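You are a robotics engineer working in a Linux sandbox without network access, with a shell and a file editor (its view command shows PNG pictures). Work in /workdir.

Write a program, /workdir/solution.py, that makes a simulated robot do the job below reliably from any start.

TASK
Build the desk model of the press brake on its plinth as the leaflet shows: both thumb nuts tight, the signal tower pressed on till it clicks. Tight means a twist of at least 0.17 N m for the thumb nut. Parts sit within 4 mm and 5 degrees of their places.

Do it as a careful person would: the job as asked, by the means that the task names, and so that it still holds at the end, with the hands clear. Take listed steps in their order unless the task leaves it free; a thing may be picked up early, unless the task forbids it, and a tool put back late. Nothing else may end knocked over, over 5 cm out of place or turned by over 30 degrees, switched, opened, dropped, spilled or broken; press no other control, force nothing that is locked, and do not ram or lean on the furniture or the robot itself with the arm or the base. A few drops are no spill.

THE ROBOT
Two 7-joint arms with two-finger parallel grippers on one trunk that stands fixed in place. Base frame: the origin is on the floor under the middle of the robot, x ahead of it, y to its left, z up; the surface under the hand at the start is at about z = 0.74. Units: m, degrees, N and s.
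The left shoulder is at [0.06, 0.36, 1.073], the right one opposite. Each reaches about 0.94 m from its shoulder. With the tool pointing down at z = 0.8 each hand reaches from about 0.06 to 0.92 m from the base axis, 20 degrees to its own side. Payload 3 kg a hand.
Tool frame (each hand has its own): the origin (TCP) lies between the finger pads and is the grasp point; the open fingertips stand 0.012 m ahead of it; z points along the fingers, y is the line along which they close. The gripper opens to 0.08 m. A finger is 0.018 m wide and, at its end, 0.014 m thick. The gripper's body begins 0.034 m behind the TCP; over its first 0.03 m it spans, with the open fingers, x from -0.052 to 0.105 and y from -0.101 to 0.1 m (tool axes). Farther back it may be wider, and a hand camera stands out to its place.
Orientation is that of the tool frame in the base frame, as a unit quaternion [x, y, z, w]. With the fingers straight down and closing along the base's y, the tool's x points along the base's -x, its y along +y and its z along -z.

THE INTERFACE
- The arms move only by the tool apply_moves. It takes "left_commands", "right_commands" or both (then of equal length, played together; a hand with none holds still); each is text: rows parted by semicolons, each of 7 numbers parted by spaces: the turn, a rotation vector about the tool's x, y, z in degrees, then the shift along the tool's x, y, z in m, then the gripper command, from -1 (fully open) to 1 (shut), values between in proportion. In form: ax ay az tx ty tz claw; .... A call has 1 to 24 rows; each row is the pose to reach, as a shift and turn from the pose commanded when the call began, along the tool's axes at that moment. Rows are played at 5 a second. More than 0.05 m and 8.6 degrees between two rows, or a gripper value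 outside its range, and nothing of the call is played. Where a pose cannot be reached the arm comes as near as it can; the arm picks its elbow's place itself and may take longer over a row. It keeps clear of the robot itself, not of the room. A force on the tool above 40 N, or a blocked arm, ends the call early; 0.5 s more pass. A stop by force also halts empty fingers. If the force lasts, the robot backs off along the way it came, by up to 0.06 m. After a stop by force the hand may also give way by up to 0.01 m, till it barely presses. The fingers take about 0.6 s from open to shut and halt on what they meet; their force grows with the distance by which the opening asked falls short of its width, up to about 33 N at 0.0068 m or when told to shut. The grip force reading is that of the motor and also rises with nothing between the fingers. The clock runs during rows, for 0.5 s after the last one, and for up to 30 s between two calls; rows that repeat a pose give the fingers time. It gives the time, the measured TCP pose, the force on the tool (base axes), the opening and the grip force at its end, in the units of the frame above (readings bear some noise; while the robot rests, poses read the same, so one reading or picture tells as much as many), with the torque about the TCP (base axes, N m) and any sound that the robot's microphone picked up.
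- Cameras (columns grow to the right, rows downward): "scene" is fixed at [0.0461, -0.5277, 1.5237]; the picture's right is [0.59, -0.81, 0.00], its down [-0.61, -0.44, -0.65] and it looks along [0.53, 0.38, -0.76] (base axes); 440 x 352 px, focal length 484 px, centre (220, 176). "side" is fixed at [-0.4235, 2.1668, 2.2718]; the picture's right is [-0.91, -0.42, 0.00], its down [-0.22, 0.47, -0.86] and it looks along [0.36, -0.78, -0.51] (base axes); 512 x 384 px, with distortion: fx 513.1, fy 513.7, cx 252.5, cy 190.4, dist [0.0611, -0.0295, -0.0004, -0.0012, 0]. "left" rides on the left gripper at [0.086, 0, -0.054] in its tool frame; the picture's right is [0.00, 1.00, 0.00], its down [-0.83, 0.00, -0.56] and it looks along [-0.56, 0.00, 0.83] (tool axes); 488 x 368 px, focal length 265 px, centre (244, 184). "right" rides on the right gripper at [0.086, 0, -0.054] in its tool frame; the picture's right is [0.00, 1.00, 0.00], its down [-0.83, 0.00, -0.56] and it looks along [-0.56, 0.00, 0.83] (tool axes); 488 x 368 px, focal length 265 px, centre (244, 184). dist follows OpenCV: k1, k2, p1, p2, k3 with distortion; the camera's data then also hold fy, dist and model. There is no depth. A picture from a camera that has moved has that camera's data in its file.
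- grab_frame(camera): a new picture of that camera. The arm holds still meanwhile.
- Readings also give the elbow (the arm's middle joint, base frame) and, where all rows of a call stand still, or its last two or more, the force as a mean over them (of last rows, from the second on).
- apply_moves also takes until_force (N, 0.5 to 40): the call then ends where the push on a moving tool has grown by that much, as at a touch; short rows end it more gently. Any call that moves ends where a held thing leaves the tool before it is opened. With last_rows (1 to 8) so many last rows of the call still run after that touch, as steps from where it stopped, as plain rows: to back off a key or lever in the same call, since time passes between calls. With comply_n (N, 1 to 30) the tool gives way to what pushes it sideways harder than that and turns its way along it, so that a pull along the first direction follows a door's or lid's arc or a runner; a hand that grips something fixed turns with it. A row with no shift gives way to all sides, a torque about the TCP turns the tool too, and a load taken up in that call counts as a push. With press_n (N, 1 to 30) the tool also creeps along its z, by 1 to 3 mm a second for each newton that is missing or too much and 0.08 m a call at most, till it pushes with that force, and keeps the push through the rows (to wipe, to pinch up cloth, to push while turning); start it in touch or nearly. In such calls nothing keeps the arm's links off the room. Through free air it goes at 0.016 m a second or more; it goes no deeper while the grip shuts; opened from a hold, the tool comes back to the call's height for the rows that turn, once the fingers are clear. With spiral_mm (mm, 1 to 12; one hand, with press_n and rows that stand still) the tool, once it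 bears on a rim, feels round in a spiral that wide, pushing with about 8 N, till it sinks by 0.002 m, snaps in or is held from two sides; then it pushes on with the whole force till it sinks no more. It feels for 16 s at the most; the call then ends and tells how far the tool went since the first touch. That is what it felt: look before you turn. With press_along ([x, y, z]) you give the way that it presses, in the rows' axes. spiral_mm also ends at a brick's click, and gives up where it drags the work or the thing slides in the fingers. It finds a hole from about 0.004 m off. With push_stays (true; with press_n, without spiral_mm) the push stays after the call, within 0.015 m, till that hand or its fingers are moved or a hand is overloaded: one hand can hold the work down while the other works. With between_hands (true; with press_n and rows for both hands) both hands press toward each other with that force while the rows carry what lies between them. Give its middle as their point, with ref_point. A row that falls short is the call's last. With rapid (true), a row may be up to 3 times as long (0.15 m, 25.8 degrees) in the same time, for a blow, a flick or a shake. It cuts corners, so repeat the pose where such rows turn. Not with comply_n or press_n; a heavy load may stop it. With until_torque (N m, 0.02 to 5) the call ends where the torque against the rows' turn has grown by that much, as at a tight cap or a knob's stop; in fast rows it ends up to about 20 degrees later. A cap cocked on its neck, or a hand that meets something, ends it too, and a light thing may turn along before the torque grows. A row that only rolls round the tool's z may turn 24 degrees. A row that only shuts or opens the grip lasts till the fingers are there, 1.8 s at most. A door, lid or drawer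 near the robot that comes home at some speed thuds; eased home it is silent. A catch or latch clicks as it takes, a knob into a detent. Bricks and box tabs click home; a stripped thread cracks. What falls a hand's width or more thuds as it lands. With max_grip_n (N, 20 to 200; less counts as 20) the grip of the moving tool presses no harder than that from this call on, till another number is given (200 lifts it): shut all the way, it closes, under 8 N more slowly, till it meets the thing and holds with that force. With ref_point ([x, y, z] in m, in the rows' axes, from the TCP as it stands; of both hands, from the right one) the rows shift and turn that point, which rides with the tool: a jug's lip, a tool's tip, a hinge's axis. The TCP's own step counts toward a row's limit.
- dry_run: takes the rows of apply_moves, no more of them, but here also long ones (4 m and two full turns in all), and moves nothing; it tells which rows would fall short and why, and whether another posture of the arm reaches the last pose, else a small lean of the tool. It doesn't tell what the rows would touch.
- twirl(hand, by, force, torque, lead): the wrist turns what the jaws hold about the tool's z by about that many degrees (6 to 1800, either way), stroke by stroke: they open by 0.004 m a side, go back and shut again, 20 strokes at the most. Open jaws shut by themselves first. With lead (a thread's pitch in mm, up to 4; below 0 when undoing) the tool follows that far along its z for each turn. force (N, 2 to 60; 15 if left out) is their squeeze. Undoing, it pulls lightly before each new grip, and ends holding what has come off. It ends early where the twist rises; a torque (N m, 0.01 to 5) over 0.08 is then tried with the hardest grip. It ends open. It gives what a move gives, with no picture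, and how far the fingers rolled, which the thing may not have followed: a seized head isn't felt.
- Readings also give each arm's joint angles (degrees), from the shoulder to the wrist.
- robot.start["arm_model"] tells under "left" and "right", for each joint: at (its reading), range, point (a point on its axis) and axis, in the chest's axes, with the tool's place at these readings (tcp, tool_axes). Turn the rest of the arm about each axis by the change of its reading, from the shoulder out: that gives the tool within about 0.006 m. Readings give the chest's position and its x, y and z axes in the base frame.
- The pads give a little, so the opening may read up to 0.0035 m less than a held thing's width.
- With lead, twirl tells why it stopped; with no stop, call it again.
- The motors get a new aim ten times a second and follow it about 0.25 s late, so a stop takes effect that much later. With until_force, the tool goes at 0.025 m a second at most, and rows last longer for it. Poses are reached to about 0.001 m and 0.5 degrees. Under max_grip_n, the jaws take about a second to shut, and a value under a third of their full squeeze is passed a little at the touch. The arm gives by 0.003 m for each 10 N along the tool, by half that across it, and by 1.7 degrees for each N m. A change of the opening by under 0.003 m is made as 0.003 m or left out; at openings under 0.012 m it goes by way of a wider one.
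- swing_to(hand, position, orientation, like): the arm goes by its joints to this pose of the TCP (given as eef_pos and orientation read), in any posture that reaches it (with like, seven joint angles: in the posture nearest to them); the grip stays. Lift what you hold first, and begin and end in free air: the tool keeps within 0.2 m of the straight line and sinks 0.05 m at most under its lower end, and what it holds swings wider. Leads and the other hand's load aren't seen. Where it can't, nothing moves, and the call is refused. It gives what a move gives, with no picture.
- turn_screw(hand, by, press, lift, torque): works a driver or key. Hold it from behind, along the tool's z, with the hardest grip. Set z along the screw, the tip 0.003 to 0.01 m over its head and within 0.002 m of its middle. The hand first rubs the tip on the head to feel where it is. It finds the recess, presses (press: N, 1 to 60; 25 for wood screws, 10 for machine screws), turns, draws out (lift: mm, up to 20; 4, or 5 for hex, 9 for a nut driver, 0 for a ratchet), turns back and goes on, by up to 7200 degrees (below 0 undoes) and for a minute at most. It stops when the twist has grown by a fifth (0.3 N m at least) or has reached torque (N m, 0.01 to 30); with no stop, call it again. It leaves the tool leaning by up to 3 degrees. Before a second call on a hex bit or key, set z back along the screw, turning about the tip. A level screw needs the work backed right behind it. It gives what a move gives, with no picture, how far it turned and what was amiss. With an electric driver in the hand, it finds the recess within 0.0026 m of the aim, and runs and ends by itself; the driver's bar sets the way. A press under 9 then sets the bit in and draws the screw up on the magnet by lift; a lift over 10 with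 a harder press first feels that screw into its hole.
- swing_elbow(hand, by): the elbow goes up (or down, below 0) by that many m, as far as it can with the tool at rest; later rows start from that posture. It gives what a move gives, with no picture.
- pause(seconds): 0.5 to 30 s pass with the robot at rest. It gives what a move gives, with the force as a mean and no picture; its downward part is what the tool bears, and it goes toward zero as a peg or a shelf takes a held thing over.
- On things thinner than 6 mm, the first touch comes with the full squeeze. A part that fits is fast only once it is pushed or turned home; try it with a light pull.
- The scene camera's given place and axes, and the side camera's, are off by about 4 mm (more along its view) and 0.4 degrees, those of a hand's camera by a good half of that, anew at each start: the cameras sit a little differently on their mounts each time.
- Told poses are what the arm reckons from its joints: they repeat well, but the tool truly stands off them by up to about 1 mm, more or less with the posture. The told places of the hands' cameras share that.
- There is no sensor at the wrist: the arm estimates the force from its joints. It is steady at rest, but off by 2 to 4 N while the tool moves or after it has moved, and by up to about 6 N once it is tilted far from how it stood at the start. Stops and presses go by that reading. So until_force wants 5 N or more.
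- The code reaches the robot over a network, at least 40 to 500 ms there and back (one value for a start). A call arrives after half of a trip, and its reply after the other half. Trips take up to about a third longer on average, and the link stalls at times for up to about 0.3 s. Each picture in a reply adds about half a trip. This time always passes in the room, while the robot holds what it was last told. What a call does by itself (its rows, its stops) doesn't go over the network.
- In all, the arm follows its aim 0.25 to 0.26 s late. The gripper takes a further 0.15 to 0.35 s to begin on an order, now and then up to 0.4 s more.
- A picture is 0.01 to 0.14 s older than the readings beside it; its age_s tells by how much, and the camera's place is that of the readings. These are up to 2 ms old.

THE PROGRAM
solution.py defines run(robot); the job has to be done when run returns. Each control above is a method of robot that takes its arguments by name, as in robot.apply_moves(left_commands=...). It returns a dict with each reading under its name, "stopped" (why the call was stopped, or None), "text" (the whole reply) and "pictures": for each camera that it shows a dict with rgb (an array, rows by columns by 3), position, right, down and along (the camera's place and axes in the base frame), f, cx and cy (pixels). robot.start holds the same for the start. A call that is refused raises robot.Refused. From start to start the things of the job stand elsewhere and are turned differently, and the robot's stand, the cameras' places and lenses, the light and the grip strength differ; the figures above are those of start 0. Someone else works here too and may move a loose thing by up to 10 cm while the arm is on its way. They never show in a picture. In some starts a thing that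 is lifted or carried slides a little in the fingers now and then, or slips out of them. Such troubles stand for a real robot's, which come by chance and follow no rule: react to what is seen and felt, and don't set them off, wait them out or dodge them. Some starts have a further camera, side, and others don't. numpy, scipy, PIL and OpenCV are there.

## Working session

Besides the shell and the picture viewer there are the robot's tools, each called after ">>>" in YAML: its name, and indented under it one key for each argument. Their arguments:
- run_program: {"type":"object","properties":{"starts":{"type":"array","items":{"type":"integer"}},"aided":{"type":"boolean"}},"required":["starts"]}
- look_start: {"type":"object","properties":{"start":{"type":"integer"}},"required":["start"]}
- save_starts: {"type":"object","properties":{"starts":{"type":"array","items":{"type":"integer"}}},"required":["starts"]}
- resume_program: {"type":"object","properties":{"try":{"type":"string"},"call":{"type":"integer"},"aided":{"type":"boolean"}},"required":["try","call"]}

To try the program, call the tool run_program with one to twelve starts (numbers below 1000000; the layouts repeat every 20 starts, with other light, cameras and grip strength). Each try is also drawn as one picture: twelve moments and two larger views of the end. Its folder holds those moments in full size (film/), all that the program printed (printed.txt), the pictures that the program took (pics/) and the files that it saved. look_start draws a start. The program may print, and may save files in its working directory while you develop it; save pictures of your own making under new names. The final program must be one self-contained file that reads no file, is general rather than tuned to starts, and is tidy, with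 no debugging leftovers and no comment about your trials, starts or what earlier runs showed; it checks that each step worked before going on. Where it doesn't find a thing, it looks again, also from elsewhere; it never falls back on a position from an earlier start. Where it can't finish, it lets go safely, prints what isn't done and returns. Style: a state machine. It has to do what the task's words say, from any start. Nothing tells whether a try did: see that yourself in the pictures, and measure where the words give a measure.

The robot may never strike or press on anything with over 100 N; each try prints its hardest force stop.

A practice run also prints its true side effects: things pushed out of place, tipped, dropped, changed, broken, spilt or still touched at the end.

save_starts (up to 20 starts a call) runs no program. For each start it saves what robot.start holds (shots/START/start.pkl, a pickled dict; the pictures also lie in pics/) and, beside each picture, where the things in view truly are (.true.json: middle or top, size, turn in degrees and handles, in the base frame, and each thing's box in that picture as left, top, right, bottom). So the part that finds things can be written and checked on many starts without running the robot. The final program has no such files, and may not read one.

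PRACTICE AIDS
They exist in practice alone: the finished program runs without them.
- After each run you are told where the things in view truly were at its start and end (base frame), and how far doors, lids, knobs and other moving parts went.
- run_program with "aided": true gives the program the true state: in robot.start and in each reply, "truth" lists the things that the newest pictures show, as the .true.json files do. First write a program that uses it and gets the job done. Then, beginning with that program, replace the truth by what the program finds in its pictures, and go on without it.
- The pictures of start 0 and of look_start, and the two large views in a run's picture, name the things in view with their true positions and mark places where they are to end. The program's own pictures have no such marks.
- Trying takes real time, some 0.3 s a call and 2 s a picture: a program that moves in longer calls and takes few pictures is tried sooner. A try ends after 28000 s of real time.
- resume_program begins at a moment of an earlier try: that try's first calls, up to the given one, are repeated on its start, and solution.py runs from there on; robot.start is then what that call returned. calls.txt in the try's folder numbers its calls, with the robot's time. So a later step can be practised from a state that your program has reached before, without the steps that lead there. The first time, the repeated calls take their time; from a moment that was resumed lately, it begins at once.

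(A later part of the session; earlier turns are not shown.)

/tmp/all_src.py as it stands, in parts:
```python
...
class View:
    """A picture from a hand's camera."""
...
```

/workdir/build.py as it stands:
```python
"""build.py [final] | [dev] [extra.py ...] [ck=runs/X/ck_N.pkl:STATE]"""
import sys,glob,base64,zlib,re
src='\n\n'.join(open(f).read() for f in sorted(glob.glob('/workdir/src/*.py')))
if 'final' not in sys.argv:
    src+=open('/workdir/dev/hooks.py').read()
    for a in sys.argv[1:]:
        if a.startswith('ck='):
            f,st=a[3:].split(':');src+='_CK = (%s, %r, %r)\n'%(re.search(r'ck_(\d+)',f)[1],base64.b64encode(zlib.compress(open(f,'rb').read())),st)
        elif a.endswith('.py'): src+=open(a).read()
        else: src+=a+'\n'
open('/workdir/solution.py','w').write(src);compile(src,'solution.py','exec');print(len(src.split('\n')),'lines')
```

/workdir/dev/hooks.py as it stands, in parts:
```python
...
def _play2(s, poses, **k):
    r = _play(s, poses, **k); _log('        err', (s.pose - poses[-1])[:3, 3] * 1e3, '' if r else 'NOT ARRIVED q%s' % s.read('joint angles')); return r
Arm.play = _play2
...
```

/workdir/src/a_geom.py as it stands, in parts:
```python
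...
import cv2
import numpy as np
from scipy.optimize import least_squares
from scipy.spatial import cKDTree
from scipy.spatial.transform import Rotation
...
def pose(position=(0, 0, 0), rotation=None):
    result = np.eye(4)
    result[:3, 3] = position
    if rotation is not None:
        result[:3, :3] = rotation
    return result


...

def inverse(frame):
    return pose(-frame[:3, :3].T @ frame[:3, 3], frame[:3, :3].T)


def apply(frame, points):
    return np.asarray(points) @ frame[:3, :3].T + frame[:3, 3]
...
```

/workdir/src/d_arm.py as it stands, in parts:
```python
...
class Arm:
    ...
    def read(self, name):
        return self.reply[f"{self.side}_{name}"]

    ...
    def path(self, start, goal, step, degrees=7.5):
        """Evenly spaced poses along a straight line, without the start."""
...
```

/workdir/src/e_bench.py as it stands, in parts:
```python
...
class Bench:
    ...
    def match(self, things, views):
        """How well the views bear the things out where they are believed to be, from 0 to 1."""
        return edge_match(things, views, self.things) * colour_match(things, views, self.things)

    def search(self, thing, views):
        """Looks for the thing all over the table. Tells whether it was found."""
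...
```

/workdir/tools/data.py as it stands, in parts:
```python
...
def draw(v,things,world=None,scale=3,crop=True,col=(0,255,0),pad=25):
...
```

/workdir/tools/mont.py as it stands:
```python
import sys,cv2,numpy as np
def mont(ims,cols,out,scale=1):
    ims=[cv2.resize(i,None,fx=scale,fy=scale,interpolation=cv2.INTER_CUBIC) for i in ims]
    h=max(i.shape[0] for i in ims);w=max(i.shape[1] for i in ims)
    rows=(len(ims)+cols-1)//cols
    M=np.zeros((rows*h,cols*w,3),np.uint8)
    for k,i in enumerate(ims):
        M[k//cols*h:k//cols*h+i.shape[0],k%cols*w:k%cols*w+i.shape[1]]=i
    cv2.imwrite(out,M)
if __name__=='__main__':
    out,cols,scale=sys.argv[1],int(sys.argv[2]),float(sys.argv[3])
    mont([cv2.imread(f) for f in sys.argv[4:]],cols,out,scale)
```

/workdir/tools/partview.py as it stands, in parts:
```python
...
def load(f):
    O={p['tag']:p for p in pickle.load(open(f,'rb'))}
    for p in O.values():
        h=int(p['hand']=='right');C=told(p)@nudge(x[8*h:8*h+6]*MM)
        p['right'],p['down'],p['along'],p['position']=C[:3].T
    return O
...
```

```bash
cd /workdir && grep -n "NOT ARRIVED\|leant" runs/010_start*/log.txt | cut -c1-420 | head -20; for s in 30 41; do grep -A12 "INSERT bed" runs/010_start$s/log.txt | cut -c1-200 | grep align; grep -A6 "INSPECT bed" runs/010_start$s/log.txt | cut -c1-200; done
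```

```text
runs/010_start30/log.txt:155:        err [-0.36  0.24  1.77] NOT ARRIVED q[11.4, 55.7, 27.1, 82.6, -29.8, 48.8, -13.1]
runs/010_start30/log.txt:211:   #101 234s r  [ 446.2 -213.8 1063.3] F [ 0.4 -0.7  0. ] Mz 0.09 o 80.1 the right forearm leant on something, up to 126 N hardest press of base, trunk or arm so far: 37 N stopped in row 6 (right hand): the arm was blocked (forearm on something outside); the commanded pose is now the measured one
runs/010_start30/log.txt:212:        err [106.77 135.58 -17.1 ] NOT ARRIVED q[-100.2, 29.4, 125.3, 134.8, -18.9, 74.9, 37.4]
runs/010_start30/log.txt:216:   #102 237s r  [ 440.4 -219.1 1079.4] F [-0.4  0.2  0.8] Mz -0.02 o 80.1 the right forearm leant on something, up to 50 N hardest press of base, trunk or arm so far: 43 N stopped in row 3 (right hand): the arm was blocked (forearm on something outside); the commanded pose is now the measured one
runs/010_start30/log.txt:217:        err [100.97 130.28  -1.  ] NOT ARRIVED q[-105.2, 29.8, 130.4, 134.7, -17.9, 76.9, 36.4]
runs/010_start30/log.txt:220:   #104 242s r  [ 432.2 -226.1 1079.1] F [ 0.6 -0.6  0.3] Mz 0.07 o 80.1 the right forearm leant on something, up to 84 N hardest press of base, trunk or arm so far: 55 N stopped in row 3 (right hand): the arm was blocked (forearm on something outside); the commanded pose is now the measured one
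runs/010_start30/log.txt:221:        err [ 92.77 123.28  -1.3 ] NOT ARRIVED q[-110.3, 30.4, 134.9, 136.9, -18.0, 76.3, 35.4]
runs/010_start36/log.txt:157:        err [ 0.27 -0.2   1.61] NOT ARRIVED q[-113.9, -70.6, 125.5, 77.0, 59.8, 62.8, -36.1]
runs/010_start36/log.txt:211:   #101 237s r  [ 412.7 -256.8 1069.2] F [ 0.7  0.6 -0.8] Mz -0.02 o 80.0 the right forearm leant on something, up to 65 N hardest press of base, trunk or arm so far: 34 N stopped in row 8 (right hand): the arm was blocked (forearm on something outside); the commanded pose is now the measured one
runs/010_start36/log.txt:212:        err [ 72.61  92.92 -10.74] NOT ARRIVED q[-109.4, 42.1, 131.7, 143.5, -26.9, 76.7, 40.7]
runs/010_start36/log.txt:214:   #102 240s l  [ 341.   349.3 1081.2] F [-1.2 -2.6 -0.2] Mz -0.02 o 79.6 the right forearm leant on something, up to 30 N hardest press of base, trunk or arm so far: 34 N
runs/010_start36/log.txt:220:   #105 244s r  [ 400.2 -267.8 1069.2] F [1.3 1.5 0.5] Mz 0.0 o 80.0 the right forearm leant on something, up to 80 N hardest press of base, trunk or arm so far: 77 N stopped in row 2 (right hand): the arm was blocked (forearm on something outside); the commanded pose is now the measured one
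runs/010_start36/log.txt:221:        err [ 60.11  81.92 -10.74] NOT ARRIVED q[-116.4, 42.8, 137.0, 146.6, -25.8, 75.7, 38.2]
runs/010_start36/log.txt:248:   #123 276s r  [ 402.8 -258.2 1068.1] F [1.  0.6 1.2] Mz -0.11 o 80.0 the right forearm leant on something, up to 64 N hardest press of base, trunk or arm so far: 77 N stopped in row 9 (right hand): the arm was blocked (forearm on something outside); the commanded pose is now the measured one
runs/010_start36/log.txt:249:        err [ 62.71  91.52 -11.84] NOT ARRIVED q[-111.7, 42.0, 135.9, 145.5, -29.2, 77.4, 32.6]
runs/010_start36/log.txt:252:   #124 279s r  [ 393.8 -268.2 1079. ] F [ 1.8  2.1 -1.5] Mz 0.0 o 80.0 the right forearm leant on something, up to 70 N hardest press of base, trunk or arm so far: 77 N stopped in row 3 (right hand): the arm was blocked (forearm on something outside); the commanded pose is now the measured one
runs/010_start36/log.txt:253:        err [53.71 81.52 -0.94] NOT ARRIVED q[-117.0, 43.4, 140.4, 146.5, -27.8, 78.4, 31.5]
runs/010_start36/log.txt:256:   #126 284s r  [ 385.5 -277.9 1079.2] F [ 0.6 -0.1 -1.2] Mz -0.12 o 80.0 the right forearm leant on something, up to 69 N hardest press of base, trunk or arm so far: 77 N stopped in row 3 (right hand): the arm was blocked (forearm on something outside); the commanded pose is now the measured one
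runs/010_start36/log.txt:257:        err [45.41 71.82 -0.74] NOT ARRIVED q[-122.2, 44.5, 143.8, 148.8, -26.7, 77.6, 30.5]
runs/010_start41/log.txt:155:        err [-0.3   0.16  1.97] NOT ARRIVED q[-98.9, -61.1, 128.3, 95.3, 57.9, 54.2, -39.6]
     align plinth 2 [ 0.65 -0.13 -0.17  0.    0.    0.06] e 0.80 c 0.98 truth-est [-1.31  0.06 -0.17] yaw -0 tilt 0
     align bed 1 [ 0.35 -0.63 -0.03  0.04  0.06  0.1 ] e 0.83 c 1.00 truth-est [-0.47  0.01 -0.14] yaw 0 tilt 0
     align bed 1 [ 1.08 -0.61  3.26 -0.02  0.09  0.09] e 0.78 c 1.00 truth-est [-1.21  0.    0.57] yaw 0 tilt 0
INSPECT bed @72 t=178 cpu=24
   #73 182s l  [670.5 -28.1 871. ] F [ 2.3 -1.9  0.8] Mz 0.22 o 80.1
        err [ 0.29  0.01 -0.02] 
   #74 view 24 left
     align plinth 2 [-0.62  0.29 -0.05  0.    0.    0.21] e 0.78 c 0.96 truth-est [-0.7  -0.22 -0.19] yaw -0 tilt 0
     align bed 1 [ 0.24  0.38  0.1   0.02  0.07 -0.11] e 0.21 c 0.89 truth-est [-4.04 -4.42  0.03] yaw -0 tilt 0
SEARCH bed @74 t=182 cpu=24
     align plinth 2 [-0.11  0.25  0.01  0.    0.   -0.06] e 0.81 c 0.98 truth-est [ 0.15 -0.49  1.1 ] yaw 0 tilt 0
     align bed 1 [-0.25  0.21 -0.14  0.05 -0.17 -0.  ] e 0.88 c 0.89 truth-est [ 0.88 -0.24  1.13] yaw 0 tilt 0
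     align bed 1 [-3.28  0.13  2.09  0.03 -0.02 -0.01] e 0.76 c 0.80 truth-est [ 3.86 -0.17  2.9 ] yaw 0 tilt 0
INSPECT bed @72 t=160 cpu=23
   #73 164s l  [592.4 -45.4 869.7] F [0.3 0.6 2.8] Mz -0.12 o 80.0
        err [ 0.58 -0.65 -0.24] 
   #74 view 24 left
     align plinth 2 [-0.09  0.12 -0.22  0.    0.    0.01] e 0.60 c 0.97 truth-est [ 0.23 -0.61  1.28] yaw 0 tilt 0
     align bed 1 [-0.14  0.04  0.02 -0.08  0.03  0.04] e 0.00 c 0.00 truth-est [0.03 0.07 3.82] yaw 0 tilt 0
SEARCH bed @74 t=164 cpu=23
```

View /workdir/runs/010_start36/film.png

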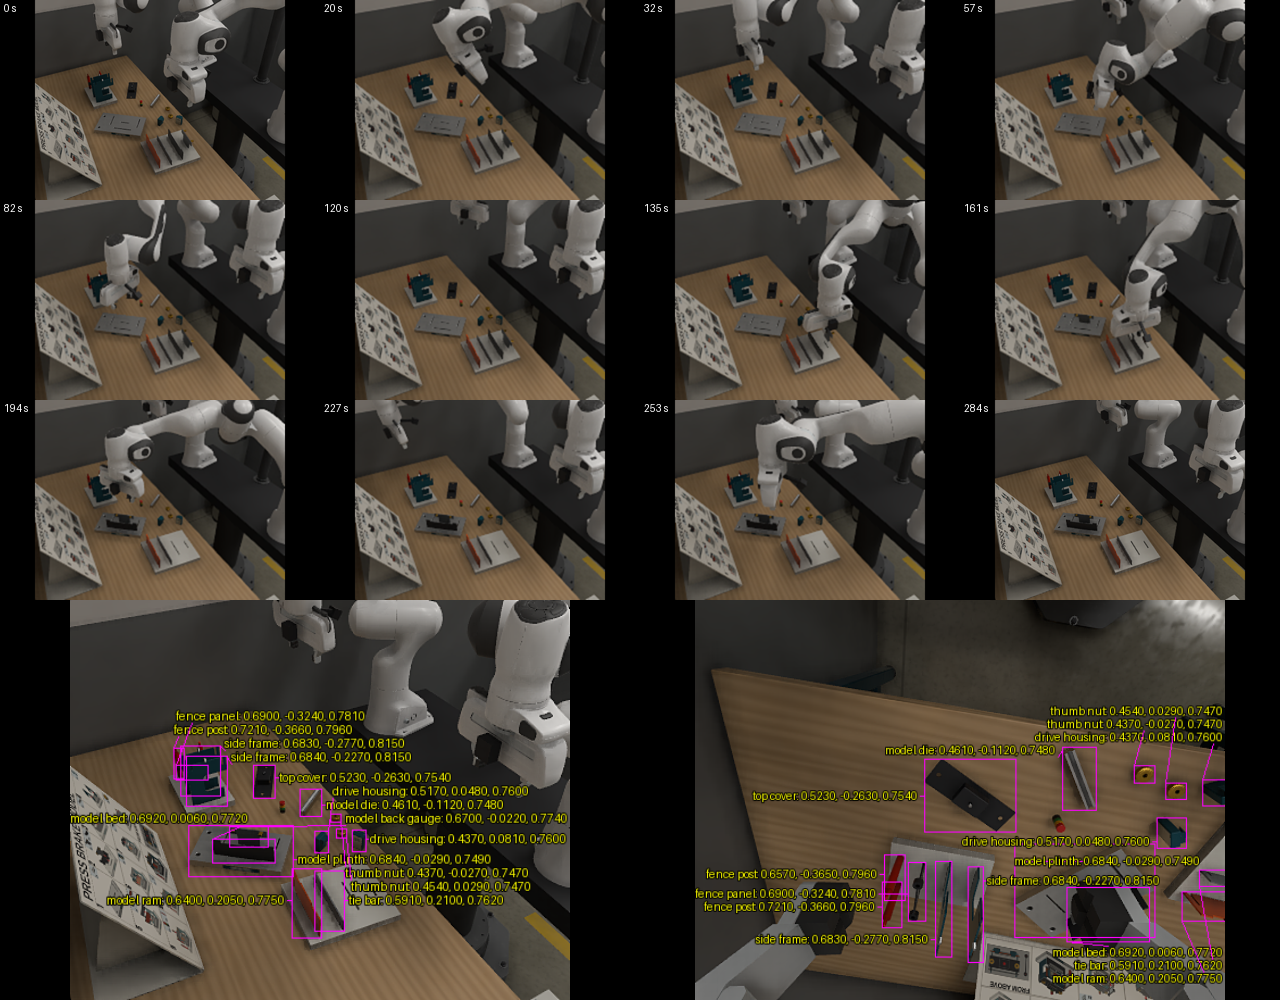

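```bash
cd /workdir && python - <<'E'
import re
p='src/a_geom.py';s=open(p).read()
s=s.replace('''def inverse(frame):
    return pose(-frame[:3, :3].T @ frame[:3, 3], frame[:3, :3].T)


''','')
s=s.replace("import numpy as np\n","import numpy as np\nfrom numpy.linalg import inv as inverse\n")
open(p,'w').write(s)
p='dev/hooks.py';s=open(p).read()
s=s.replace("""'' if r else 'NOT ARRIVED q%s' % s.read('joint angles'))""","""'q', np.round(s.read('joint angles')).astype(int), 'elb', np.array(s.read('elbow')), '' if r else 'NOT ARRIVED')""")
open(p,'w').write(s)
E
python build.py "_STOP=lambda job: sum(p.fitted for p in job.bench.parts)>=7"; python - <<'E'
import pickle
s=pickle.load(open('/workdir/shots/0/start.pkl','rb'))
for k in ('left','right'): print(s['arm_model'][k])
E
```

```text
1365 lines
{'at': [8.8, 11.39, 5.09, 113.6, -1.22, 55.06, 14.49], 'range': [[-164.0, 164.0], [-99.0, 99.0], [-164.0, 164.0], [6.0, 174.0], [-164.0, 164.0], [-33.0, 179.0], [-209.0, 119.0]], 'point': [[0.06, 0.36, 0.0], [0.06, 0.36, 0.0], [0.1217, 0.3505, 0.3098], [0.2002, 0.3309, 0.2936], [0.5511, 0.242, 0.1413], [0.5511, 0.242, 0.1413], [0.6363, 0.22, 0.0343]], 'axis': [[0.0, 0.0, -1.0], [0.153, 0.9882, 0.0], [-0.1951, 0.0302, -0.9803], [0.2383, 0.971, -0.0175], [-0.7937, 0.2051, 0.5727], [0.2501, 0.9682, -0.0001], [0.0, 0.0001, 1.0]], 'slides': [False, False, False, False, False, False, False], 'tcp': [0.6363, 0.22, -0.0657], 'tool_axes': [[-1.0, 0.0, 0.0], [0.0, 1.0, -0.0001], [0.0, -0.0001, -1.0]]}
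{'at': [5.58, -23.34, 6.87, 140.46, 3.0, 62.68, 10.43], 'range': [[-164.0, 164.0], [-99.0, 99.0], [-164.0, 164.0], [6.0, 174.0], [-164.0, 164.0], [-33.0, 179.0], [-209.0, 119.0]], 'point': [[0.06, -0.36, 0.0], [0.06, -0.36, 0.0], [-0.0646, -0.3722, 0.2902], [0.0093, -0.355, 0.3226], [0.3813, -0.2816, 0.2201], [0.3813, -0.2816, 0.2201], [0.468, -0.2656, 0.1132]], 'axis': [[0.0, 0.0, 1.0], [-0.0973, 0.9953, 0.0], [-0.3942, -0.0385, 0.9182], [-0.206, 0.9774, -0.0474], [0.8742, 0.162, -0.4577], [-0.1827, 0.9832, -0.001], [0.0017, -0.0007, -1.0]], 'slides': [False, False, False, False, False, False, False], 'tcp': [0.4681, -0.2657, 0.0132], 'tool_axes': [[-1.0, -0.0016, -0.0017], [-0.0016, 1.0, -0.0007], [0.0017, -0.0007, -1.0]]}
```

>>> run_program:
  starts: [36,41]
  aided: true

```text
start 36: the program ran to its end; ended at 462 s after 217 calls; force stops 0; side effects: none; picture: runs/011_start36/film.png
truly, at the start (base frame, m): model plinth middle [0.684, -0.029, 0.749], turned 141.0 degrees; model bed middle [0.542, 0.215, 0.772], turned -96.0 degrees; model die middle [0.461, -0.112, 0.748], turned -143.0 degrees; model back gauge middle [0.485, 0.221, 0.774], turned -96.0 degrees; side frame middle [0.684, -0.227, 0.815], turned -91.0 degrees; side frame middle [0.683, -0.277, 0.815], turned -91.0 degrees; tie bar middle [0.591, 0.21, 0.762], turned -96.0 degrees; model ram middle [0.641, 0.205, 0.775], turned -96.0 degrees; drive housing middle [0.437, 0.081, 0.76], turned 119.0 degrees; drive housing middle [0.517, 0.048, 0.76], turned 27.0 degrees; top cover middle [0.523, -0.263, 0.754], turned -119.0 degrees; fence post middle [0.657, -0.365, 0.796], turned -91.0 degrees; fence post middle [0.721, -0.366, 0.796], turned -91.0 degrees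; fence panel middle [0.69, -0.324, 0.781], turned -91.0 degrees; thumb nut middle [0.437, -0.027, 0.747], turned 177.0 degrees; thumb nut middle [0.454, 0.029, 0.747], turned -37.0 degrees
truly, at the end (base frame, m): model plinth middle [0.684, -0.029, 0.749], turned 141.0 degrees; model bed middle [0.693, 0.007, 0.773], turned -39.0 degrees; model die middle [0.701, 0.002, 0.798], turned 141.0 degrees; model back gauge middle [0.669, -0.021, 0.774], turned 141.0 degrees; side frame middle [0.716, -0.063, 0.815], turned 141.0 degrees; side frame middle [0.647, 0.049, 0.789], turned 141.0 degrees; tie bar middle [0.591, 0.21, 0.762], turned -96.0 degrees; model ram middle [0.64, 0.205, 0.775], turned -96.0 degrees; drive housing middle [0.437, 0.081, 0.76], turned 119.0 degrees; drive housing middle [0.517, 0.048, 0.76], turned 27.0 degrees; top cover middle [0.523, -0.263, 0.754], turned -119.0 degrees; fence post middle [0.657, -0.365, 0.796], turned -91.0 degrees; fence post middle [0.721, -0.366, 0.796], turned -91.0 degrees; fence panel middle [0.69, -0.324, 0.781], turned -91.0 degrees; thumb nut middle [0.437, -0.027, 0.747], turned 177.0 degrees; thumb nut middle [0.454, 0.029, 0.747], turned -37.0 degrees
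Not done: side frame, ram, tie bar, drive housing, drive housing, top cover, thumb nut, thumb nut, fence post, fence post, signal tower, fence panel

start 41: the program ran to its end; ended at 351 s after 160 calls; force stops 0; side effects: none; picture: runs/011_start41/film.png
truly, at the start (base frame, m): model plinth middle [0.573, -0.079, 0.749], turned 134.0 degrees; model bed middle [0.571, 0.188, 0.772], turned -110.0 degrees; model die middle [0.37, -0.057, 0.748], turned 76.0 degrees; model back gauge middle [0.517, 0.208, 0.774], turned -110.0 degrees; side frame middle [0.556, -0.297, 0.815], turned -84.0 degrees; side frame middle [0.561, -0.347, 0.815], turned -84.0 degrees; tie bar middle [0.618, 0.17, 0.762], turned -110.0 degrees; model ram middle [0.664, 0.153, 0.775], turned -110.0 degrees; drive housing middle [0.419, 0.183, 0.76], turned 69.0 degrees; drive housing middle [0.344, 0.168, 0.76], turned 69.0 degrees; top cover middle [0.406, -0.426, 0.754], turned -131.0 degrees; fence post middle [0.548, -0.437, 0.796], turned -84.0 degrees; fence post middle [0.612, -0.43, 0.796], turned -84.0 degrees; fence panel middle [0.575, -0.392, 0.781], turned -84.0 degrees; thumb nut middle [0.695, -0.27, 0.747], turned -131.0 degrees; thumb nut middle [0.428, 0.012, 0.747], turned 91.0 degrees
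truly, at the end (base frame, m): model plinth middle [0.573, -0.079, 0.749], turned 134.0 degrees; model bed middle [0.584, -0.046, 0.772], turned 134.0 degrees; model die middle [0.585, -0.045, 0.794], turned -46.0 degrees; model back gauge middle [0.559, -0.071, 0.774], turned 134.0 degrees; side frame middle [0.6, -0.117, 0.815], turned 134.0 degrees; side frame middle [0.514, -0.028, 0.815], turned 134.0 degrees; tie bar middle [0.53, -0.099, 0.859], turned 134.0 degrees; model ram middle [0.585, -0.045, 0.846], turned 134.0 degrees; drive housing middle [0.419, 0.183, 0.76], turned 69.0 degrees; drive housing middle [0.344, 0.168, 0.76], turned 69.0 degrees; top cover middle [0.406, -0.426, 0.754], turned -131.0 degrees; fence post middle [0.548, -0.437, 0.796], turned -84.0 degrees; fence post middle [0.612, -0.43, 0.796], turned -84.0 degrees; fence panel middle [0.575, -0.392, 0.781], turned -84.0 degrees; thumb nut middle [0.695, -0.27, 0.747], turned -131.0 degrees; thumb nut middle [0.428, 0.012, 0.747], turned 91.0 degrees
Not done: drive housing, drive housing, top cover, thumb nut, thumb nut, fence post, fence post, signal tower, fence panel
```

```bash
cd /workdir && cat > tools/lg.py <<'E'
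"""compact log: lg.py run [from_regex [n]]"""
import sys,re
L=open(f'/workdir/runs/{sys.argv[1]}/log.txt').read().split('\n');out=[]
for l in L:
    l=re.sub(r' +',' ',l).replace('[ ','[').replace(' ]',']').replace('np.float64','').replace('array','')
    l=re.sub(r'stopped in row (\d+) \(\w+ hand\): the force on the tool changed.*',r'TOUCH r\1',l)
    if l.startswith(' err'):
        if 'q' not in sys.argv: l=re.sub(r' q \[.*\] elb \[.*\]','',l)
        out[-1]+=l
    elif not re.match(r' #\d+ view',l) or 'v' in sys.argv: out.append(l)
if 'a' in sys.argv: out=[l for l in out if not l.startswith(' #') or 'TOUCH' in l or 'NOT ARR' in l or 'view' in l or 'sound' in l]
a=[x for x in sys.argv[2:] if x not in('q','v','a')]
if a:
    i=next(i for i,l in enumerate(out) if re.search(a[0],l));out=out[i:i+int(a[1]) if len(a)>1 else None]
print('\n'.join(l[:420] for l in out))
E
python tools/lg.py 011_start36 "APPROACH FIT die" 95 v
```

```text
APPROACH FIT die left cost 0.4 pitch 0 grip [0. 0. 14.5] @80 t=192 cpu=23
 #81 200s l [449. -120.8 800.5] F [-0.5 -2.2 2.] Mz 0.09 o 29.7 err [-0.34 -0.1 -0.13] 
 #82 view 26 left
 align die 1 [5.99 -3.73 0.07 0. 0. -0.05] e 0.58 c 0.59 truth-est [8.32 3.45 -0.07] yaw -0 tilt 0
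GRASP die @82 t=200 cpu=23
 #83 203s l {'until_force': 10} [456.4 -119.6 755.4] F [-1. -1.6 -0.4] Mz 0.15 o 29.7 err [0.03 0.44 -0.31] 
 #84 205s l [456.4 -119.8 755.8] F [-0.5 -2.2 -0.1] Mz 0.1 o 13.9 err [0.02 0.13 0.17] 
 #85 207s l [455.9 -120. 800.5] F [0.5 -1.9 -3.4] Mz -0.07 o 13.9 err [-0.48 -0.1 -0.17] 
CARRY die @85 t=207 cpu=24
 #86 211s l [691.8 5.6 834.3] F [0.6 -1.7 -3.1] Mz -0.03 o 13.9 err [0.34 -0.63 0.36] 
INSERT die @86 t=211 cpu=24
 #87 view 27 left
 align plinth 3 [-0.2 0.05 0.15 0. 0. 0.01] e 0.76 c 0.98 truth-est [-0.38 0.3 -0.37] yaw -0 tilt 0
 align bed 1 [0.08 0.1 0. -0.02 0. -0.] e 0.76 c 0.99 truth-est [-0.35 0.61 -0.36] yaw -0 tilt 0
 align die 1 [-0.28 -0.57 -0.05 -0.01 -0.04 0.01] e 0.46 c 0.82 truth-est [8.9 -0.16 0.5] yaw 0 tilt 0
 align die 1 [-0.78 -0.55 3.95 -0.01 0.03 -0.] e 0.46 c 0.82 truth-est [9.38 -0.16 0.51] yaw 0 tilt 0
 #88 213s l [692.6 5.9 826.5] F [-0.9 -2.1 -2.1] Mz -0.01 o 13.9 err [0.08 -0.32 0.35] 
 #89 215s l [692.5 5.8 822.5] F [-0.4 -1.8 -2.5] Mz 0.09 o 13.9 err [-0.02 -0.42 0.35] 
 #90 219s l {'until_force': 7} [692.9 5.7 808.7] F [0. -2. -0.9] Mz 0.05 o 13.9 TOUCH r13 err [0.38 -0.52 8.05] NOT ARRIVED
 #91 221s l [692.3 5.9 832.] F [1.3 -3.3 -1.6] Mz -0.06 o 13.9 err [-0.22 -0.32 -0.15] 
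 #92 view 28 left
 align plinth 3 [0.05 0.12 0.12 0. 0. 0.03] e 0.76 c 0.97 truth-est [-0.43 0.19 -0.48] yaw -0 tilt 0
 align bed 1 [0.1 0.06 -0. 0.03 0. -0.] e 0.78 c 0.99 truth-est [0.24 -0.11 -0.47] yaw -0 tilt 0
 align die 1 [-0.27 0.16 -0.08 -0. -0.13 0.06] e 0.43 c 0.94 truth-est [9.16 0.49 -0.11] yaw -0 tilt 1
 align die 1 [-2.14 0.15 3.79 -0.02 -0.05 0.08] e 0.41 c 0.96 truth-est [11.01 0.48 0.03] yaw -0 tilt 1
 #93 223s l [692.4 6. 826.9] F [0.6 -2.8 -0.4] Mz 0.0 o 13.9 err [-0.24 0.18 0.56] 
 #94 224s l [692. 5.9 822.2] F [-0.2 -1.7 -1.] Mz 0.08 o 13.9 err [-0.64 0.08 -0.14] 
 #95 228s l {'until_force': 7} [693.1 5.8 805.] F [-0.3 -1.6 0.4] Mz 0.14 o 13.9 TOUCH r15 err [0.46 -0.02 4.16] NOT ARRIVED
 #96 230s l [693.2 5.8 805.] F [-0.8 -1.3 -0.9] Mz 0.02 o 19.9 err [0.1 -0. 0.] 
 #97 232s l [693.3 5.9 850.6] F [1.4 -1.7 -1.1] Mz -0.15 o 19.9 err [0.18 0.1 0.6] 
INSPECT die @97 t=232 cpu=24
 #98 235s l [691.5 -1.2 893.5] F [-0.3 -2.2 -0.9] Mz -0.03 o 80.0 err [0.64 -0.01 -0.18] 
 #99 view 29 left
 align plinth 3 [-0.04 -0.3 -0.06 0. 0. -0.03] e 0.80 c 0.95 truth-est [-0.39 0.49 -0.42] yaw -0 tilt 0
 align die 1 [0.56 -0.43 1.47 0.8 -0.84 -1.48] e 0.61 c 1.00 truth-est [10.2 0.96 1.95] yaw 1 tilt 5
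CHOOSE @99 t=235 cpu=24
APPROACH FIT side frame right cost 0.6 pitch 0 grip [17. 0. 107.] @99 t=235 cpu=24
 #100 241s l [340.6 350.4 1081.9] F [0.1 -1.3 -3.4] Mz -0.03 o 80.0 err [0.69 0.66 0.77] 
 #101 247s r [687.7 -232.5 1079.6] F [0.1 0.3 -0.9] Mz 0.19 o 19.2 err [-0.51 -0.06 -0.56] 
 #102 250s r [703.5 -227.1 908.9] F [1.3 0.4 -0.2] Mz -0.08 o 19.2 err [0.16 0.25 -1.27] 
 #103 view 30 right
 align rack of frames 6 [0.37 0.14 0.09 0. 0. 0.14] e 0.68 c 0.73 
 align side frame 1 [-0.13 -0.2 -0. -0.95 0. -0.] e 0.89 c 0.79 truth-est [0.99 -0.23 -0.58] yaw 0 tilt 1
GRASP side frame @103 t=250 cpu=25
 #104 253s r {'until_force': 10} [702.9 -226.5 865.] F [1.5 0.4 -1.4] Mz 0.08 o 19.2 err [-0.23 -0.4 -0.24] 
 #105 255s r [702.8 -226.7 864.9] F [1.6 -0.3 -1.3] Mz 0.07 o 2.9 err [-0.27 -0.5 -0.28] 
 #106 257s r [702.6 -225.8 910.3] F [0.8 0.7 -3.8] Mz -0.01 o 2.9 err [-0.41 0.53 0.19] 
CARRY side frame @106 t=257 cpu=25
 #107 263s r [701.7 -80. 924.4] F [0.3 1.1 -1.4] Mz 0.02 o 2.9 err [0.43 0.1 -0.84] 
INSERT side frame @107 t=263 cpu=25
 #108 view 31 right
 align plinth 4 [0.21 0.24 -0.17 0. 0. -0.03] e 0.73 c 0.92 truth-est [-0.6 0.25 -0.25] yaw -0 tilt 0
 align side frame 1 [0.06 -0.41 0.07 -0.1 0.06 -0.12] e 0.88 c 0.94 truth-est [-0.27 0.32 -0.08] yaw -0 tilt 0
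 align side frame 1 [0.84 -0.38 4.54 -0.08 -0.03 -0.11] e 0.89 c 0.94 truth-est [-0.95 0.32 -0.54] yaw -0 tilt 0
 #109 266s r [701.4 -80.1 887.7] F [0.2 1.8 -0.2] Mz 0.13 o 2.9 err [0.16 0.09 -0.32] 
 #110 268s r [703. -77.7 884.1] F [0.3 1.2 -0.8] Mz 0.07 o 2.9 err [-0.13 0.16 0.08] 
 #111 271s r {'until_force': 7} [703.7 -77.7 865.] F [-0.4 1.6 3.5] Mz 0.18 o 2.9 err [0.57 0.16 1.48] 
 #112 273s r [703.7 -77.7 862.9] F [0.8 1.4 0.4] Mz 0.15 o 9.7 err [0.43 0.12 -0.99] 
 #113 275s r [703.2 -77.4 908.2] F [-0.3 1. -0.7] Mz -0.21 o 9.7 err [-0.18 0.39 -0.44] 
INSPECT side frame @113 t=275 cpu=25
 #114 279s r [722.8 -63.3 913.9] F [-0.7 -0.3 -0.9] Mz -0.1 o 79.6 err [0.32 -0.29 -0.1] 
 #115 view 32 right
 align plinth 4 [0.19 -0.33 -0.33 0. 0. -0.02] e 0.66 c 0.97 truth-est [-0.79 0.58 0.08] yaw -0 tilt 0
 align side frame 1 [0.23 0.66 0.03 0.01 -0.07 -0.23] e 0.83 c 0.97 truth-est [-0.26 0.38 -0.45] yaw 0 tilt 0
CHOOSE @115 t=279 cpu=25
APPROACH FIT side frame right cost 0.6 pitch 0 grip [17. 0. 107.] @115 t=279 cpu=25
 #116 285s r [703.1 -260.1 938.9] F [0.2 3.3 -0.2] Mz -0.26 o 18.4 err [-0.63 0.41 -0.07] 
 #117 287s r [701.5 -277.8 910.1] F [1.9 0.9 0.2] Mz 0.14 o 18.4 err [-0.59 -0.12 -0.16] 
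 #118 view 33 right
 align rack of frames 5 [0.11 0.22 0.27 0. 0. -0.05] e 0.76 c 0.88 
 align side frame 1 [-0.12 -0.56 0. -1.07 0. -0.] e 0.88 c 0.71 truth-est [0.84 0.11 -0.85] yaw 0 tilt 1
GRASP side frame @118 t=287 cpu=25
 #119 290s r {'until_force': 10} [701.9 -276.5 865.5] F [1.2 1.7 -0.9] Mz 0.0 o 18.4 err [-0.37 -0.15 -0.01] 
 #120 292s r [701.9 -276.6 865.6] F [1.4 2. -0.8] Mz 0.02 o 2.9 err [-0.28 -0.21 0.09] 
 #121 294s r [701.7 -276.7 910.8] F [1.9 0.6 -1.3] Mz -0.04 o 2.7 err [-0.41 -0.26 0.27] 
CARRY side frame @121 t=294 cpu=25
 #122 300s r [604.5 -1.6 924.7] F [0.2 0.9 -1.8] Mz -0.04 o 2.7 err [-0.05 0.22 -0.48] 
INSERT side frame @122 t=300 cpu=25
 #123 view 34 right
 align plinth 5 [-0.26 0.18 0.23 0. 0. 0.07] e 0.76 c 0.89 truth-est [-0.53 0.4 -0.16] yaw -0 tilt 0
 align side frame 1 [-0.23 -0.06 0.08 0.08 -0.27 0.13] e 0.60 c 0.74 truth-est [-5.65 0.34 -27.05] yaw -0 tilt 14
 align side frame 1 [-3.79 -0.13 0.6 0.07 -0.07 0.19] e 0.64 c 0.71 truth-est [-2.21 0.42 -23.61] yaw -0 tilt 14
 #124 303s r [606. -1.8 897.3] F [-0.5 -1.9 15.4] Mz -0.05 o 2.7 err [1.72 1.1 9.05] NOT ARRIVED
 #125 305s r [607.8 0.3 889.5] F [-0.9 -1. 25.6] Mz -0.08 o 2.9 err [1.63 0.87 5.25] NOT ARRIVED
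 #126 307s r {'until_force': 7} [607.8 0.4 887.1] F [-0.5 0.3 1.2] Mz -0.22 o 2.9 TOUCH r4 err [1.63 0.97 23.35] NOT ARRIVED
 #127 309s r [606.4 -0.7 894.] F [0.5 0.2 -1.4] Mz -0.25 o 2.9 err [0.23 -0.13 -0.25] 
 #128 view 35 right
 align plinth 5 [0.13 0.09 -0.22 0. 0. -0.09] e 0.74 c 0.89 truth-est [-0.66 0.31 0.07] yaw -0 tilt 0
 align side frame 1 [-0.18 -0.16 0.06 0.08 -0.21 -0.15] e 0.63 c 0.94 truth-est [-7.11 0.31 -16.59] yaw -0 tilt 12
 align side frame 1 [-2.76 -0.19 2.06 0.04 -0.04 -0.17] e 0.65 c 0.86 truth-est [-4.66 0.33 -14.63] yaw -0 tilt 12
 #129 311s r [604.7 -2.6 888.] F [1.2 1.3 2.1] Mz -0.17 o 2.9 err [0.62 0.83 0.09] 
 #130 312s r [606.6 -1.5 887.6] F [0. -1.4 8.3] Mz -0.14 o 2.9 err [0.63 -0.4 3.69] 
 #131 314s r {'until_force': 7} [606.7 -1. 887.5] F [1.1 -0.1 1.3] Mz -0.1 o 2.9 TOUCH r4 err [0.73 0.1 24.09] NOT ARRIVED
 #132 316s r [605.7 -0.7 894.1] F [1.3 0.7 -3.4] Mz -0.07 o 2.9 err [-0.27 0.4 0.19] 
 #133 view 36 right
```

```bash
cd /workdir && python tools/lg.py 011_start41 q | grep " q \[" | sed -E 's/ F .* q / q /; s/\{[^}]*\}//' | awk '{print}' | grep -E "s r " | head -42; echo; python tools/lg.py 011_start41 q | grep " q \[" | sed -E 's/ F .* q / q /; s/\{[^}]*\}//' | grep -E "s l " | awk 'NR<16 || NR%4==0'
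```

```text
 #3 4s r [558.2 -195.9 1050.3] q [13 -3 5 125 0 58 18] elb [0.12 -0.34 1.39] 
 #4 6s r [339.7 -349.4 1079.4] q [6 -52 -4 161 -3 71 5] elb [-0.14 -0.39 1.33] 
 #14 21s r [558.8 -330.1 1046.7] q [8 8 -5 109 2 88 2] elb [0.19 -0.35 1.37] 
 #16 23s r [728.4 -330.4 1048.] q [6 31 -5 75 3 85 1] elb [0.29 -0.34 1.3] 
 #18 26s r [665.8 -110.2 1034.5] q [22 20 1 96 0 64 23] elb [0.23 -0.29 1.34] 
 #20 28s r [559.8 -79.9 1046.7] q [22 20 5 94 9 89 24] elb [0.23 -0.29 1.34] 
 #22 31s r [339.4 -349.1 1079.2] q [11 -53 -8 161 -6 72 8] elb [-0.14 -0.41 1.33] 
 #35 68s r [561.7 -62. 900.] q [14 20 18 120 -9 41 102] elb [0.23 -0.29 1.34] 
 #37 72s r [503.1 -104.6 884.1] q [7 10 17 145 -40 7 43] elb [0.19 -0.32 1.37] 
 #39 75s r [613.5 -64.5 895.4] q [8 43 26 83 -13 83 16] elb [0.32 -0.29 1.25] 
 #41 80s r [573.9 -99.9 900.8] q [-16 25 44 120 -25 44 -56] elb [0.26 -0.36 1.33] 
 #43 83s r [551.5 -74.7 900.6] q [-17 23 49 127 -50 36 -97] elb [0.24 -0.35 1.34] 
 #45 102s r [376.7 -301.6 1081.1] q [-37 -58 40 155 34 76 -49] elb [-0.1 -0.17 1.29] 
 #46 104s r [340.2 -350.1 1080.9] q [-44 -65 37 158 33 83 -31] elb [-0.09 -0.14 1.26] 
 #62 144s r [570.2 188.6 830.3] q [-100 -69 125 70 55 67 -45] elb [0.18 -0.06 1.14] 
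 #63 145s r [570.1 188.7 830.5] q [-100 -69 125 70 55 67 -45] elb [0.18 -0.06 1.14] 
 #65 148s r  [571.6 187.8 784.6] q [-101 -73 127 68 57 64 -45] elb [0.18 -0.06 1.12] 
 #66 149s r [570.9 188. 784.9] q [-101 -73 127 69 57 64 -45] elb [0.18 -0.06 1.12] 
 #67 152s r [571.7 188.1 829.9] q [-99 -69 125 70 56 67 -45] elb [0.18 -0.06 1.14] 
 #68 157s r [584.9 -45.1 815.9] q [-90 -66 112 108 71 63 38] elb [0.14 -0.06 1.17] 
 #70 158s r [585.2 -45.3 808.6] q [-90 -66 113 108 72 62 38] elb [0.14 -0.06 1.17] 
 #71 160s r [585.3 -45.3 804.9] q [-91 -66 114 107 72 62 38] elb [0.14 -0.06 1.17] 
 #72 162s r  [585.3 -45.4 798.6] q [-91 -67 114 108 73 61 37] elb [0.14 -0.06 1.17] NOT ARRIVED
 #73 164s r [584.6 -44.8 814.5] q [-90 -66 113 108 71 62 37] elb [0.14 -0.06 1.17] 
 #75 165s r [585.1 -46.1 808.6] q [-90 -66 113 108 72 62 38] elb [0.14 -0.06 1.17] 
 #76 166s r [584.8 -45.7 804.2] q [-91 -66 114 107 72 62 38] elb [0.14 -0.06 1.17] 
 #77 170s r  [585.1 -45.7 784.9] q [-92 -68 116 107 73 61 37] elb [0.14 -0.06 1.16] 
 #78 172s r [585.1 -45.6 783.7] q [-92 -68 116 107 73 60 37] elb [0.14 -0.06 1.16] 
 #79 173s r [584.9 -45.8 828.7] q [-90 -64 111 108 70 63 38] elb [0.13 -0.06 1.18] 
 #80 177s r [592.4 -44.7 871.3] q [-91 -56 112 108 60 62 -13] elb [0.14 -0.08 1.22] 
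 #82 181s r [372.3 -51.2 800.8] q [-65 -38 119 142 65 36 -76] elb [0.03 -0.12 1.3] 
 #84 184s r  [371.3 -57.1 755.2] q [-72 -43 128 140 74 34 -82] elb [0.04 -0.1 1.27] 
 #85 186s r [370.9 -56.8 755.2] q [-72 -43 128 140 74 34 -82] elb [0.04 -0.1 1.27] 
 #86 188s r [370.7 -57.3 800.4] q [-65 -38 119 143 66 36 -77] elb [0.03 -0.13 1.3] 
 #87 193s r [584.5 -45.4 833.6] q [-90 -63 112 108 68 63 39] elb [0.14 -0.06 1.19] 
 #89 194s r [585.3 -45.9 826.6] q [-90 -64 112 108 69 62 38] elb [0.14 -0.06 1.19] 
 #90 196s r [585.5 -45.9 822.5] q [-90 -64 113 108 69 62 38] elb [0.14 -0.06 1.18] 
 #91 200s r  [585.2 -46.2 802.7] q [-92 -65 115 108 71 61 38] elb [0.14 -0.06 1.17] 
 #92 201s r [585. -46. 800.5] q [-92 -65 115 107 71 61 38] elb [0.14 -0.06 1.17] 
 #93 202s r [585.1 -46.4 845.7] q [-89 -62 111 109 68 64 39] elb [0.13 -0.07 1.2] 
 #94 206s r [592.7 -44.6 892.5] q [-91 -54 111 108 58 63 -12] elb [0.14 -0.09 1.24] 
 #96 212s r [578. -274.4 934.8] q [-108 -16 117 131 21 44 -177] elb [0.17 -0.26 1.37] 

 #1 1s l [630.2 284.6 1049.4] q [6 6 2 115 0 60 8] elb [0.17 0.35 1.38] 
 #2 4s l [339.8 349.8 1079.8] q [3 -52 -1 161 -1 71 3] elb [-0.14 0.37 1.33] 
 #5 9s l [558.7 329.9 1047.] q [4 8 -1 109 1 88 3] elb [0.19 0.35 1.37] 
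 #7 11s l [729.2 329.6 1047.8] q [3 32 -1 75 1 86 2] elb [0.3 0.35 1.3] 
 #9 14s l [665.4 109.5 1034.4] q [18 20 5 96 -2 63 24] elb [0.23 0.3 1.34] 
 #11 16s l [558.9 79.9 1047.1] q [18 20 8 94 8 89 25] elb [0.23 0.29 1.34] 
 #13 19s l [339.3 350.2 1079.1] q [7 -52 -5 161 -4 71 6] elb [-0.14 0.39 1.33] 
 #23 42s l [561.5 -98.1 900.6] q [24 36 21 96 -15 51 116] elb [0.27 0.23 1.28] 
 #25 46s l [502.9 -54.7 884.] q [18 23 23 125 -47 21 61] elb [0.23 0.27 1.33] 
 #27 49s l [583.1 -84.4 900.9] q [15 48 34 78 -20 73 30] elb [0.32 0.24 1.23] 
 #29 53s l [574. -59.5 901.1] q [0 42 47 98 -37 56 -39] elb [0.32 0.3 1.27] 
 #31 57s l [550.9 -84.8 900.6] q [1 41 51 104 -57 54 -86] elb [0.31 0.29 1.28] 
 #33 62s l [376.3 274.3 1079.6] q [-30 -56 39 154 32 74 -42] elb [-0.11 0.2 1.31] 
 #34 64s l [339.8 349.6 1080.2] q [-39 -62 34 159 30 81 -27] elb [-0.1 0.17 1.28] 
 #47 109s l [523.7 205.6 839.4] q [-84 -56 105 134 72 58 42] elb [0.11 0.08 1.23] 
 #49 112s l  [522.5 205.9 795.1] q [-88 -59 112 132 79 54 39] elb [0.12 0.07 1.21] 
 #54 122s l [554.9 -74.9 816.4] q [-93 -58 125 98 56 56 -36] elb [0.14 0.07 1.2] 
 #58 130s l [555.2 -75.5 837.6] q [-92 -56 124 98 55 58 -35] elb [0.14 0.07 1.21] 
 #130 285s l  [664.2 151.8 794.7] q [-110 -62 121 102 66 56 52] elb [0.23 0.1 1.18] 
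 #135 295s l [584.4 -44. 924.] q [-98 -43 127 98 39 59 -31] elb [0.16 0.12 1.27] 
 #139 306s l [583.6 -44.1 864.4] q [-100 -48 130 99 44 55 -33] elb [0.17 0.1 1.25] 
 #145 319s l  [630.3 201.2 776.4] q [-109 -60 122 111 68 53 45] elb [0.22 0.1 1.19] 
 #149 328s l [553.5 -124.2 926.3] q [-96 -47 129 90 40 63 -23] elb [0.15 0.1 1.25] 
 #154 338s l  [554.2 -123.5 873.4] q [-98 -51 132 90 42 58 -24] elb [0.16 0.09 1.23] 
 #159 350s l [340.2 350.1 1079.6] q [-28 -57 26 160 22 76 -19] elb [-0.12 0.22 1.31] 
```

```bash
cd /workdir && grep "search\|calib" runs/011_start36/log.txt | head -14 | cut -c1-200; cat > tools/vw.py <<'E'
"""helpers to load the views of a dev run"""
import sys,io;sys.path[:0]=['/workdir/tools']
from data import *
import data as _d
class _U(pickle.Unpickler):
    def persistent_load(s,p): return None if p[0]=='robot' else vars(_d)[p[1]] if p[0]=='g' else vars(_d)[p[0]][p[1]]
def records(run):
    out={}
    with open(f'/workdir/runs/{run}/views.pkl','rb') as f:
        while True:
            try:r=pickle.load(f)
            except EOFError:return out
            out[r['n']]=r
def job_of(r): return _U(io.BytesIO(r['job'])).load()
def view_of(r,job=None):
    own=job_of(r);i=r['side']=='right';v=View(r['pic'],own.arms[i]);v.rgb=r['pic']['rgb'];v.truth=r['truth']
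    if job:v.arm=job.arms[i]
    return v
def bright(v,scale=2):
    im=(255*np.clip(v.rgb/np.percentile(v.rgb,99.5),0,1)**.7).astype(np.uint8)
    return np.ascontiguousarray(cv2.resize(im,None,fx=scale,fy=scale,interpolation=cv2.INTER_CUBIC)[...,::-1])
if __name__=='__main__':
    R=records(sys.argv[1]);ims=[]
    for a in sys.argv[2:]:
        n=int(a.rstrip('o'));v=view_of(R[n]);sc=2 if len(sys.argv)<5 else 1
        if a.endswith('o'):
            B=job_of(R.get(n+1,R[n])).bench;ims.append(draw(v,[t for t in B.things if t.pose is not None],scale=sc,crop=False))
        else: ims.append(bright(v,sc))
    k=2 if len(ims)<5 else 3
    while len(ims)%k and len(ims)>1: ims.append(ims[0]*0)
    cv2.imwrite('/workdir/view/v.png',np.vstack([np.hstack(ims[i:i+k]) for i in range(0,len(ims),k)]))
E
python tools/vw.py 011_start36 26 31 33 34
```

```text
     search plinth (array([ 0.68, -0.03,  0.75]), 141, 0, np.float64(0.65), 'truth-est [-1.23 -0.62  0.  ] yaw -0 tilt 0') 1.5s
     search rack of plates (array([0.56, 0.21, 0.75]), -96, 0, np.float64(0.5), '') 1.7s
     search rack of frames (array([ 0.69, -0.29,  0.75]), -91, 0, np.float64(0.56), '') 2.9s
     search leaflet (array([0.94, 0.02, 0.87]), -94, 0, np.float64(0.62), '') 0.8s
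     calibrate True ['[-0.43  2.33 -2.58  0.05  0.27  0.3   0.09  0.26 -1.13]', '[-0.96  0.39 -0.44  0.09  0.01  0.37 -0.1  -0.26 -0.17]'] 1.3s
     search die (array([ 0.45, -0.12,  0.75]), 37, 0, np.float64(0.51), 'truth-est [14.32 -0.29  0.  ] yaw -0 tilt 0') 0.7s
     search drive housing (array([0.52, 0.05, 0.76]), 28, 0, np.float64(0.58), 'truth-est [ 0.75 -0.27 -0.05] yaw -1 tilt 0') 4.1s
     search drive housing (array([0.44, 0.08, 0.76]), 117, 0, np.float64(0.53), 'truth-est [-0.76 -0.7  -0.05] yaw 2 tilt 0') 4.0s
     search top cover (array([ 0.52, -0.26,  0.75]), 61, 0, np.float64(0.71), 'truth-est [ 0.19 -0.06 -0.5 ] yaw -0 tilt 0') 0.9s
     search thumb nut (array([ 0.44, -0.03,  0.75]), -1, 0, np.float64(0.8), 'truth-est [ 0.29 -0.22  0.25] yaw 0 tilt 0') 0.6s
     search thumb nut (array([0.45, 0.03, 0.75]), 0, 0, np.float64(0.77), 'truth-est [0.99 0.46 0.25] yaw -0 tilt 0') 0.5s
     search signal tower (array([ 0.54, -0.12,  0.76]), -1, 0, np.float64(0.57), '') 0.9s
     search side frame None 0.6s
     search side frame None 1.0s
```

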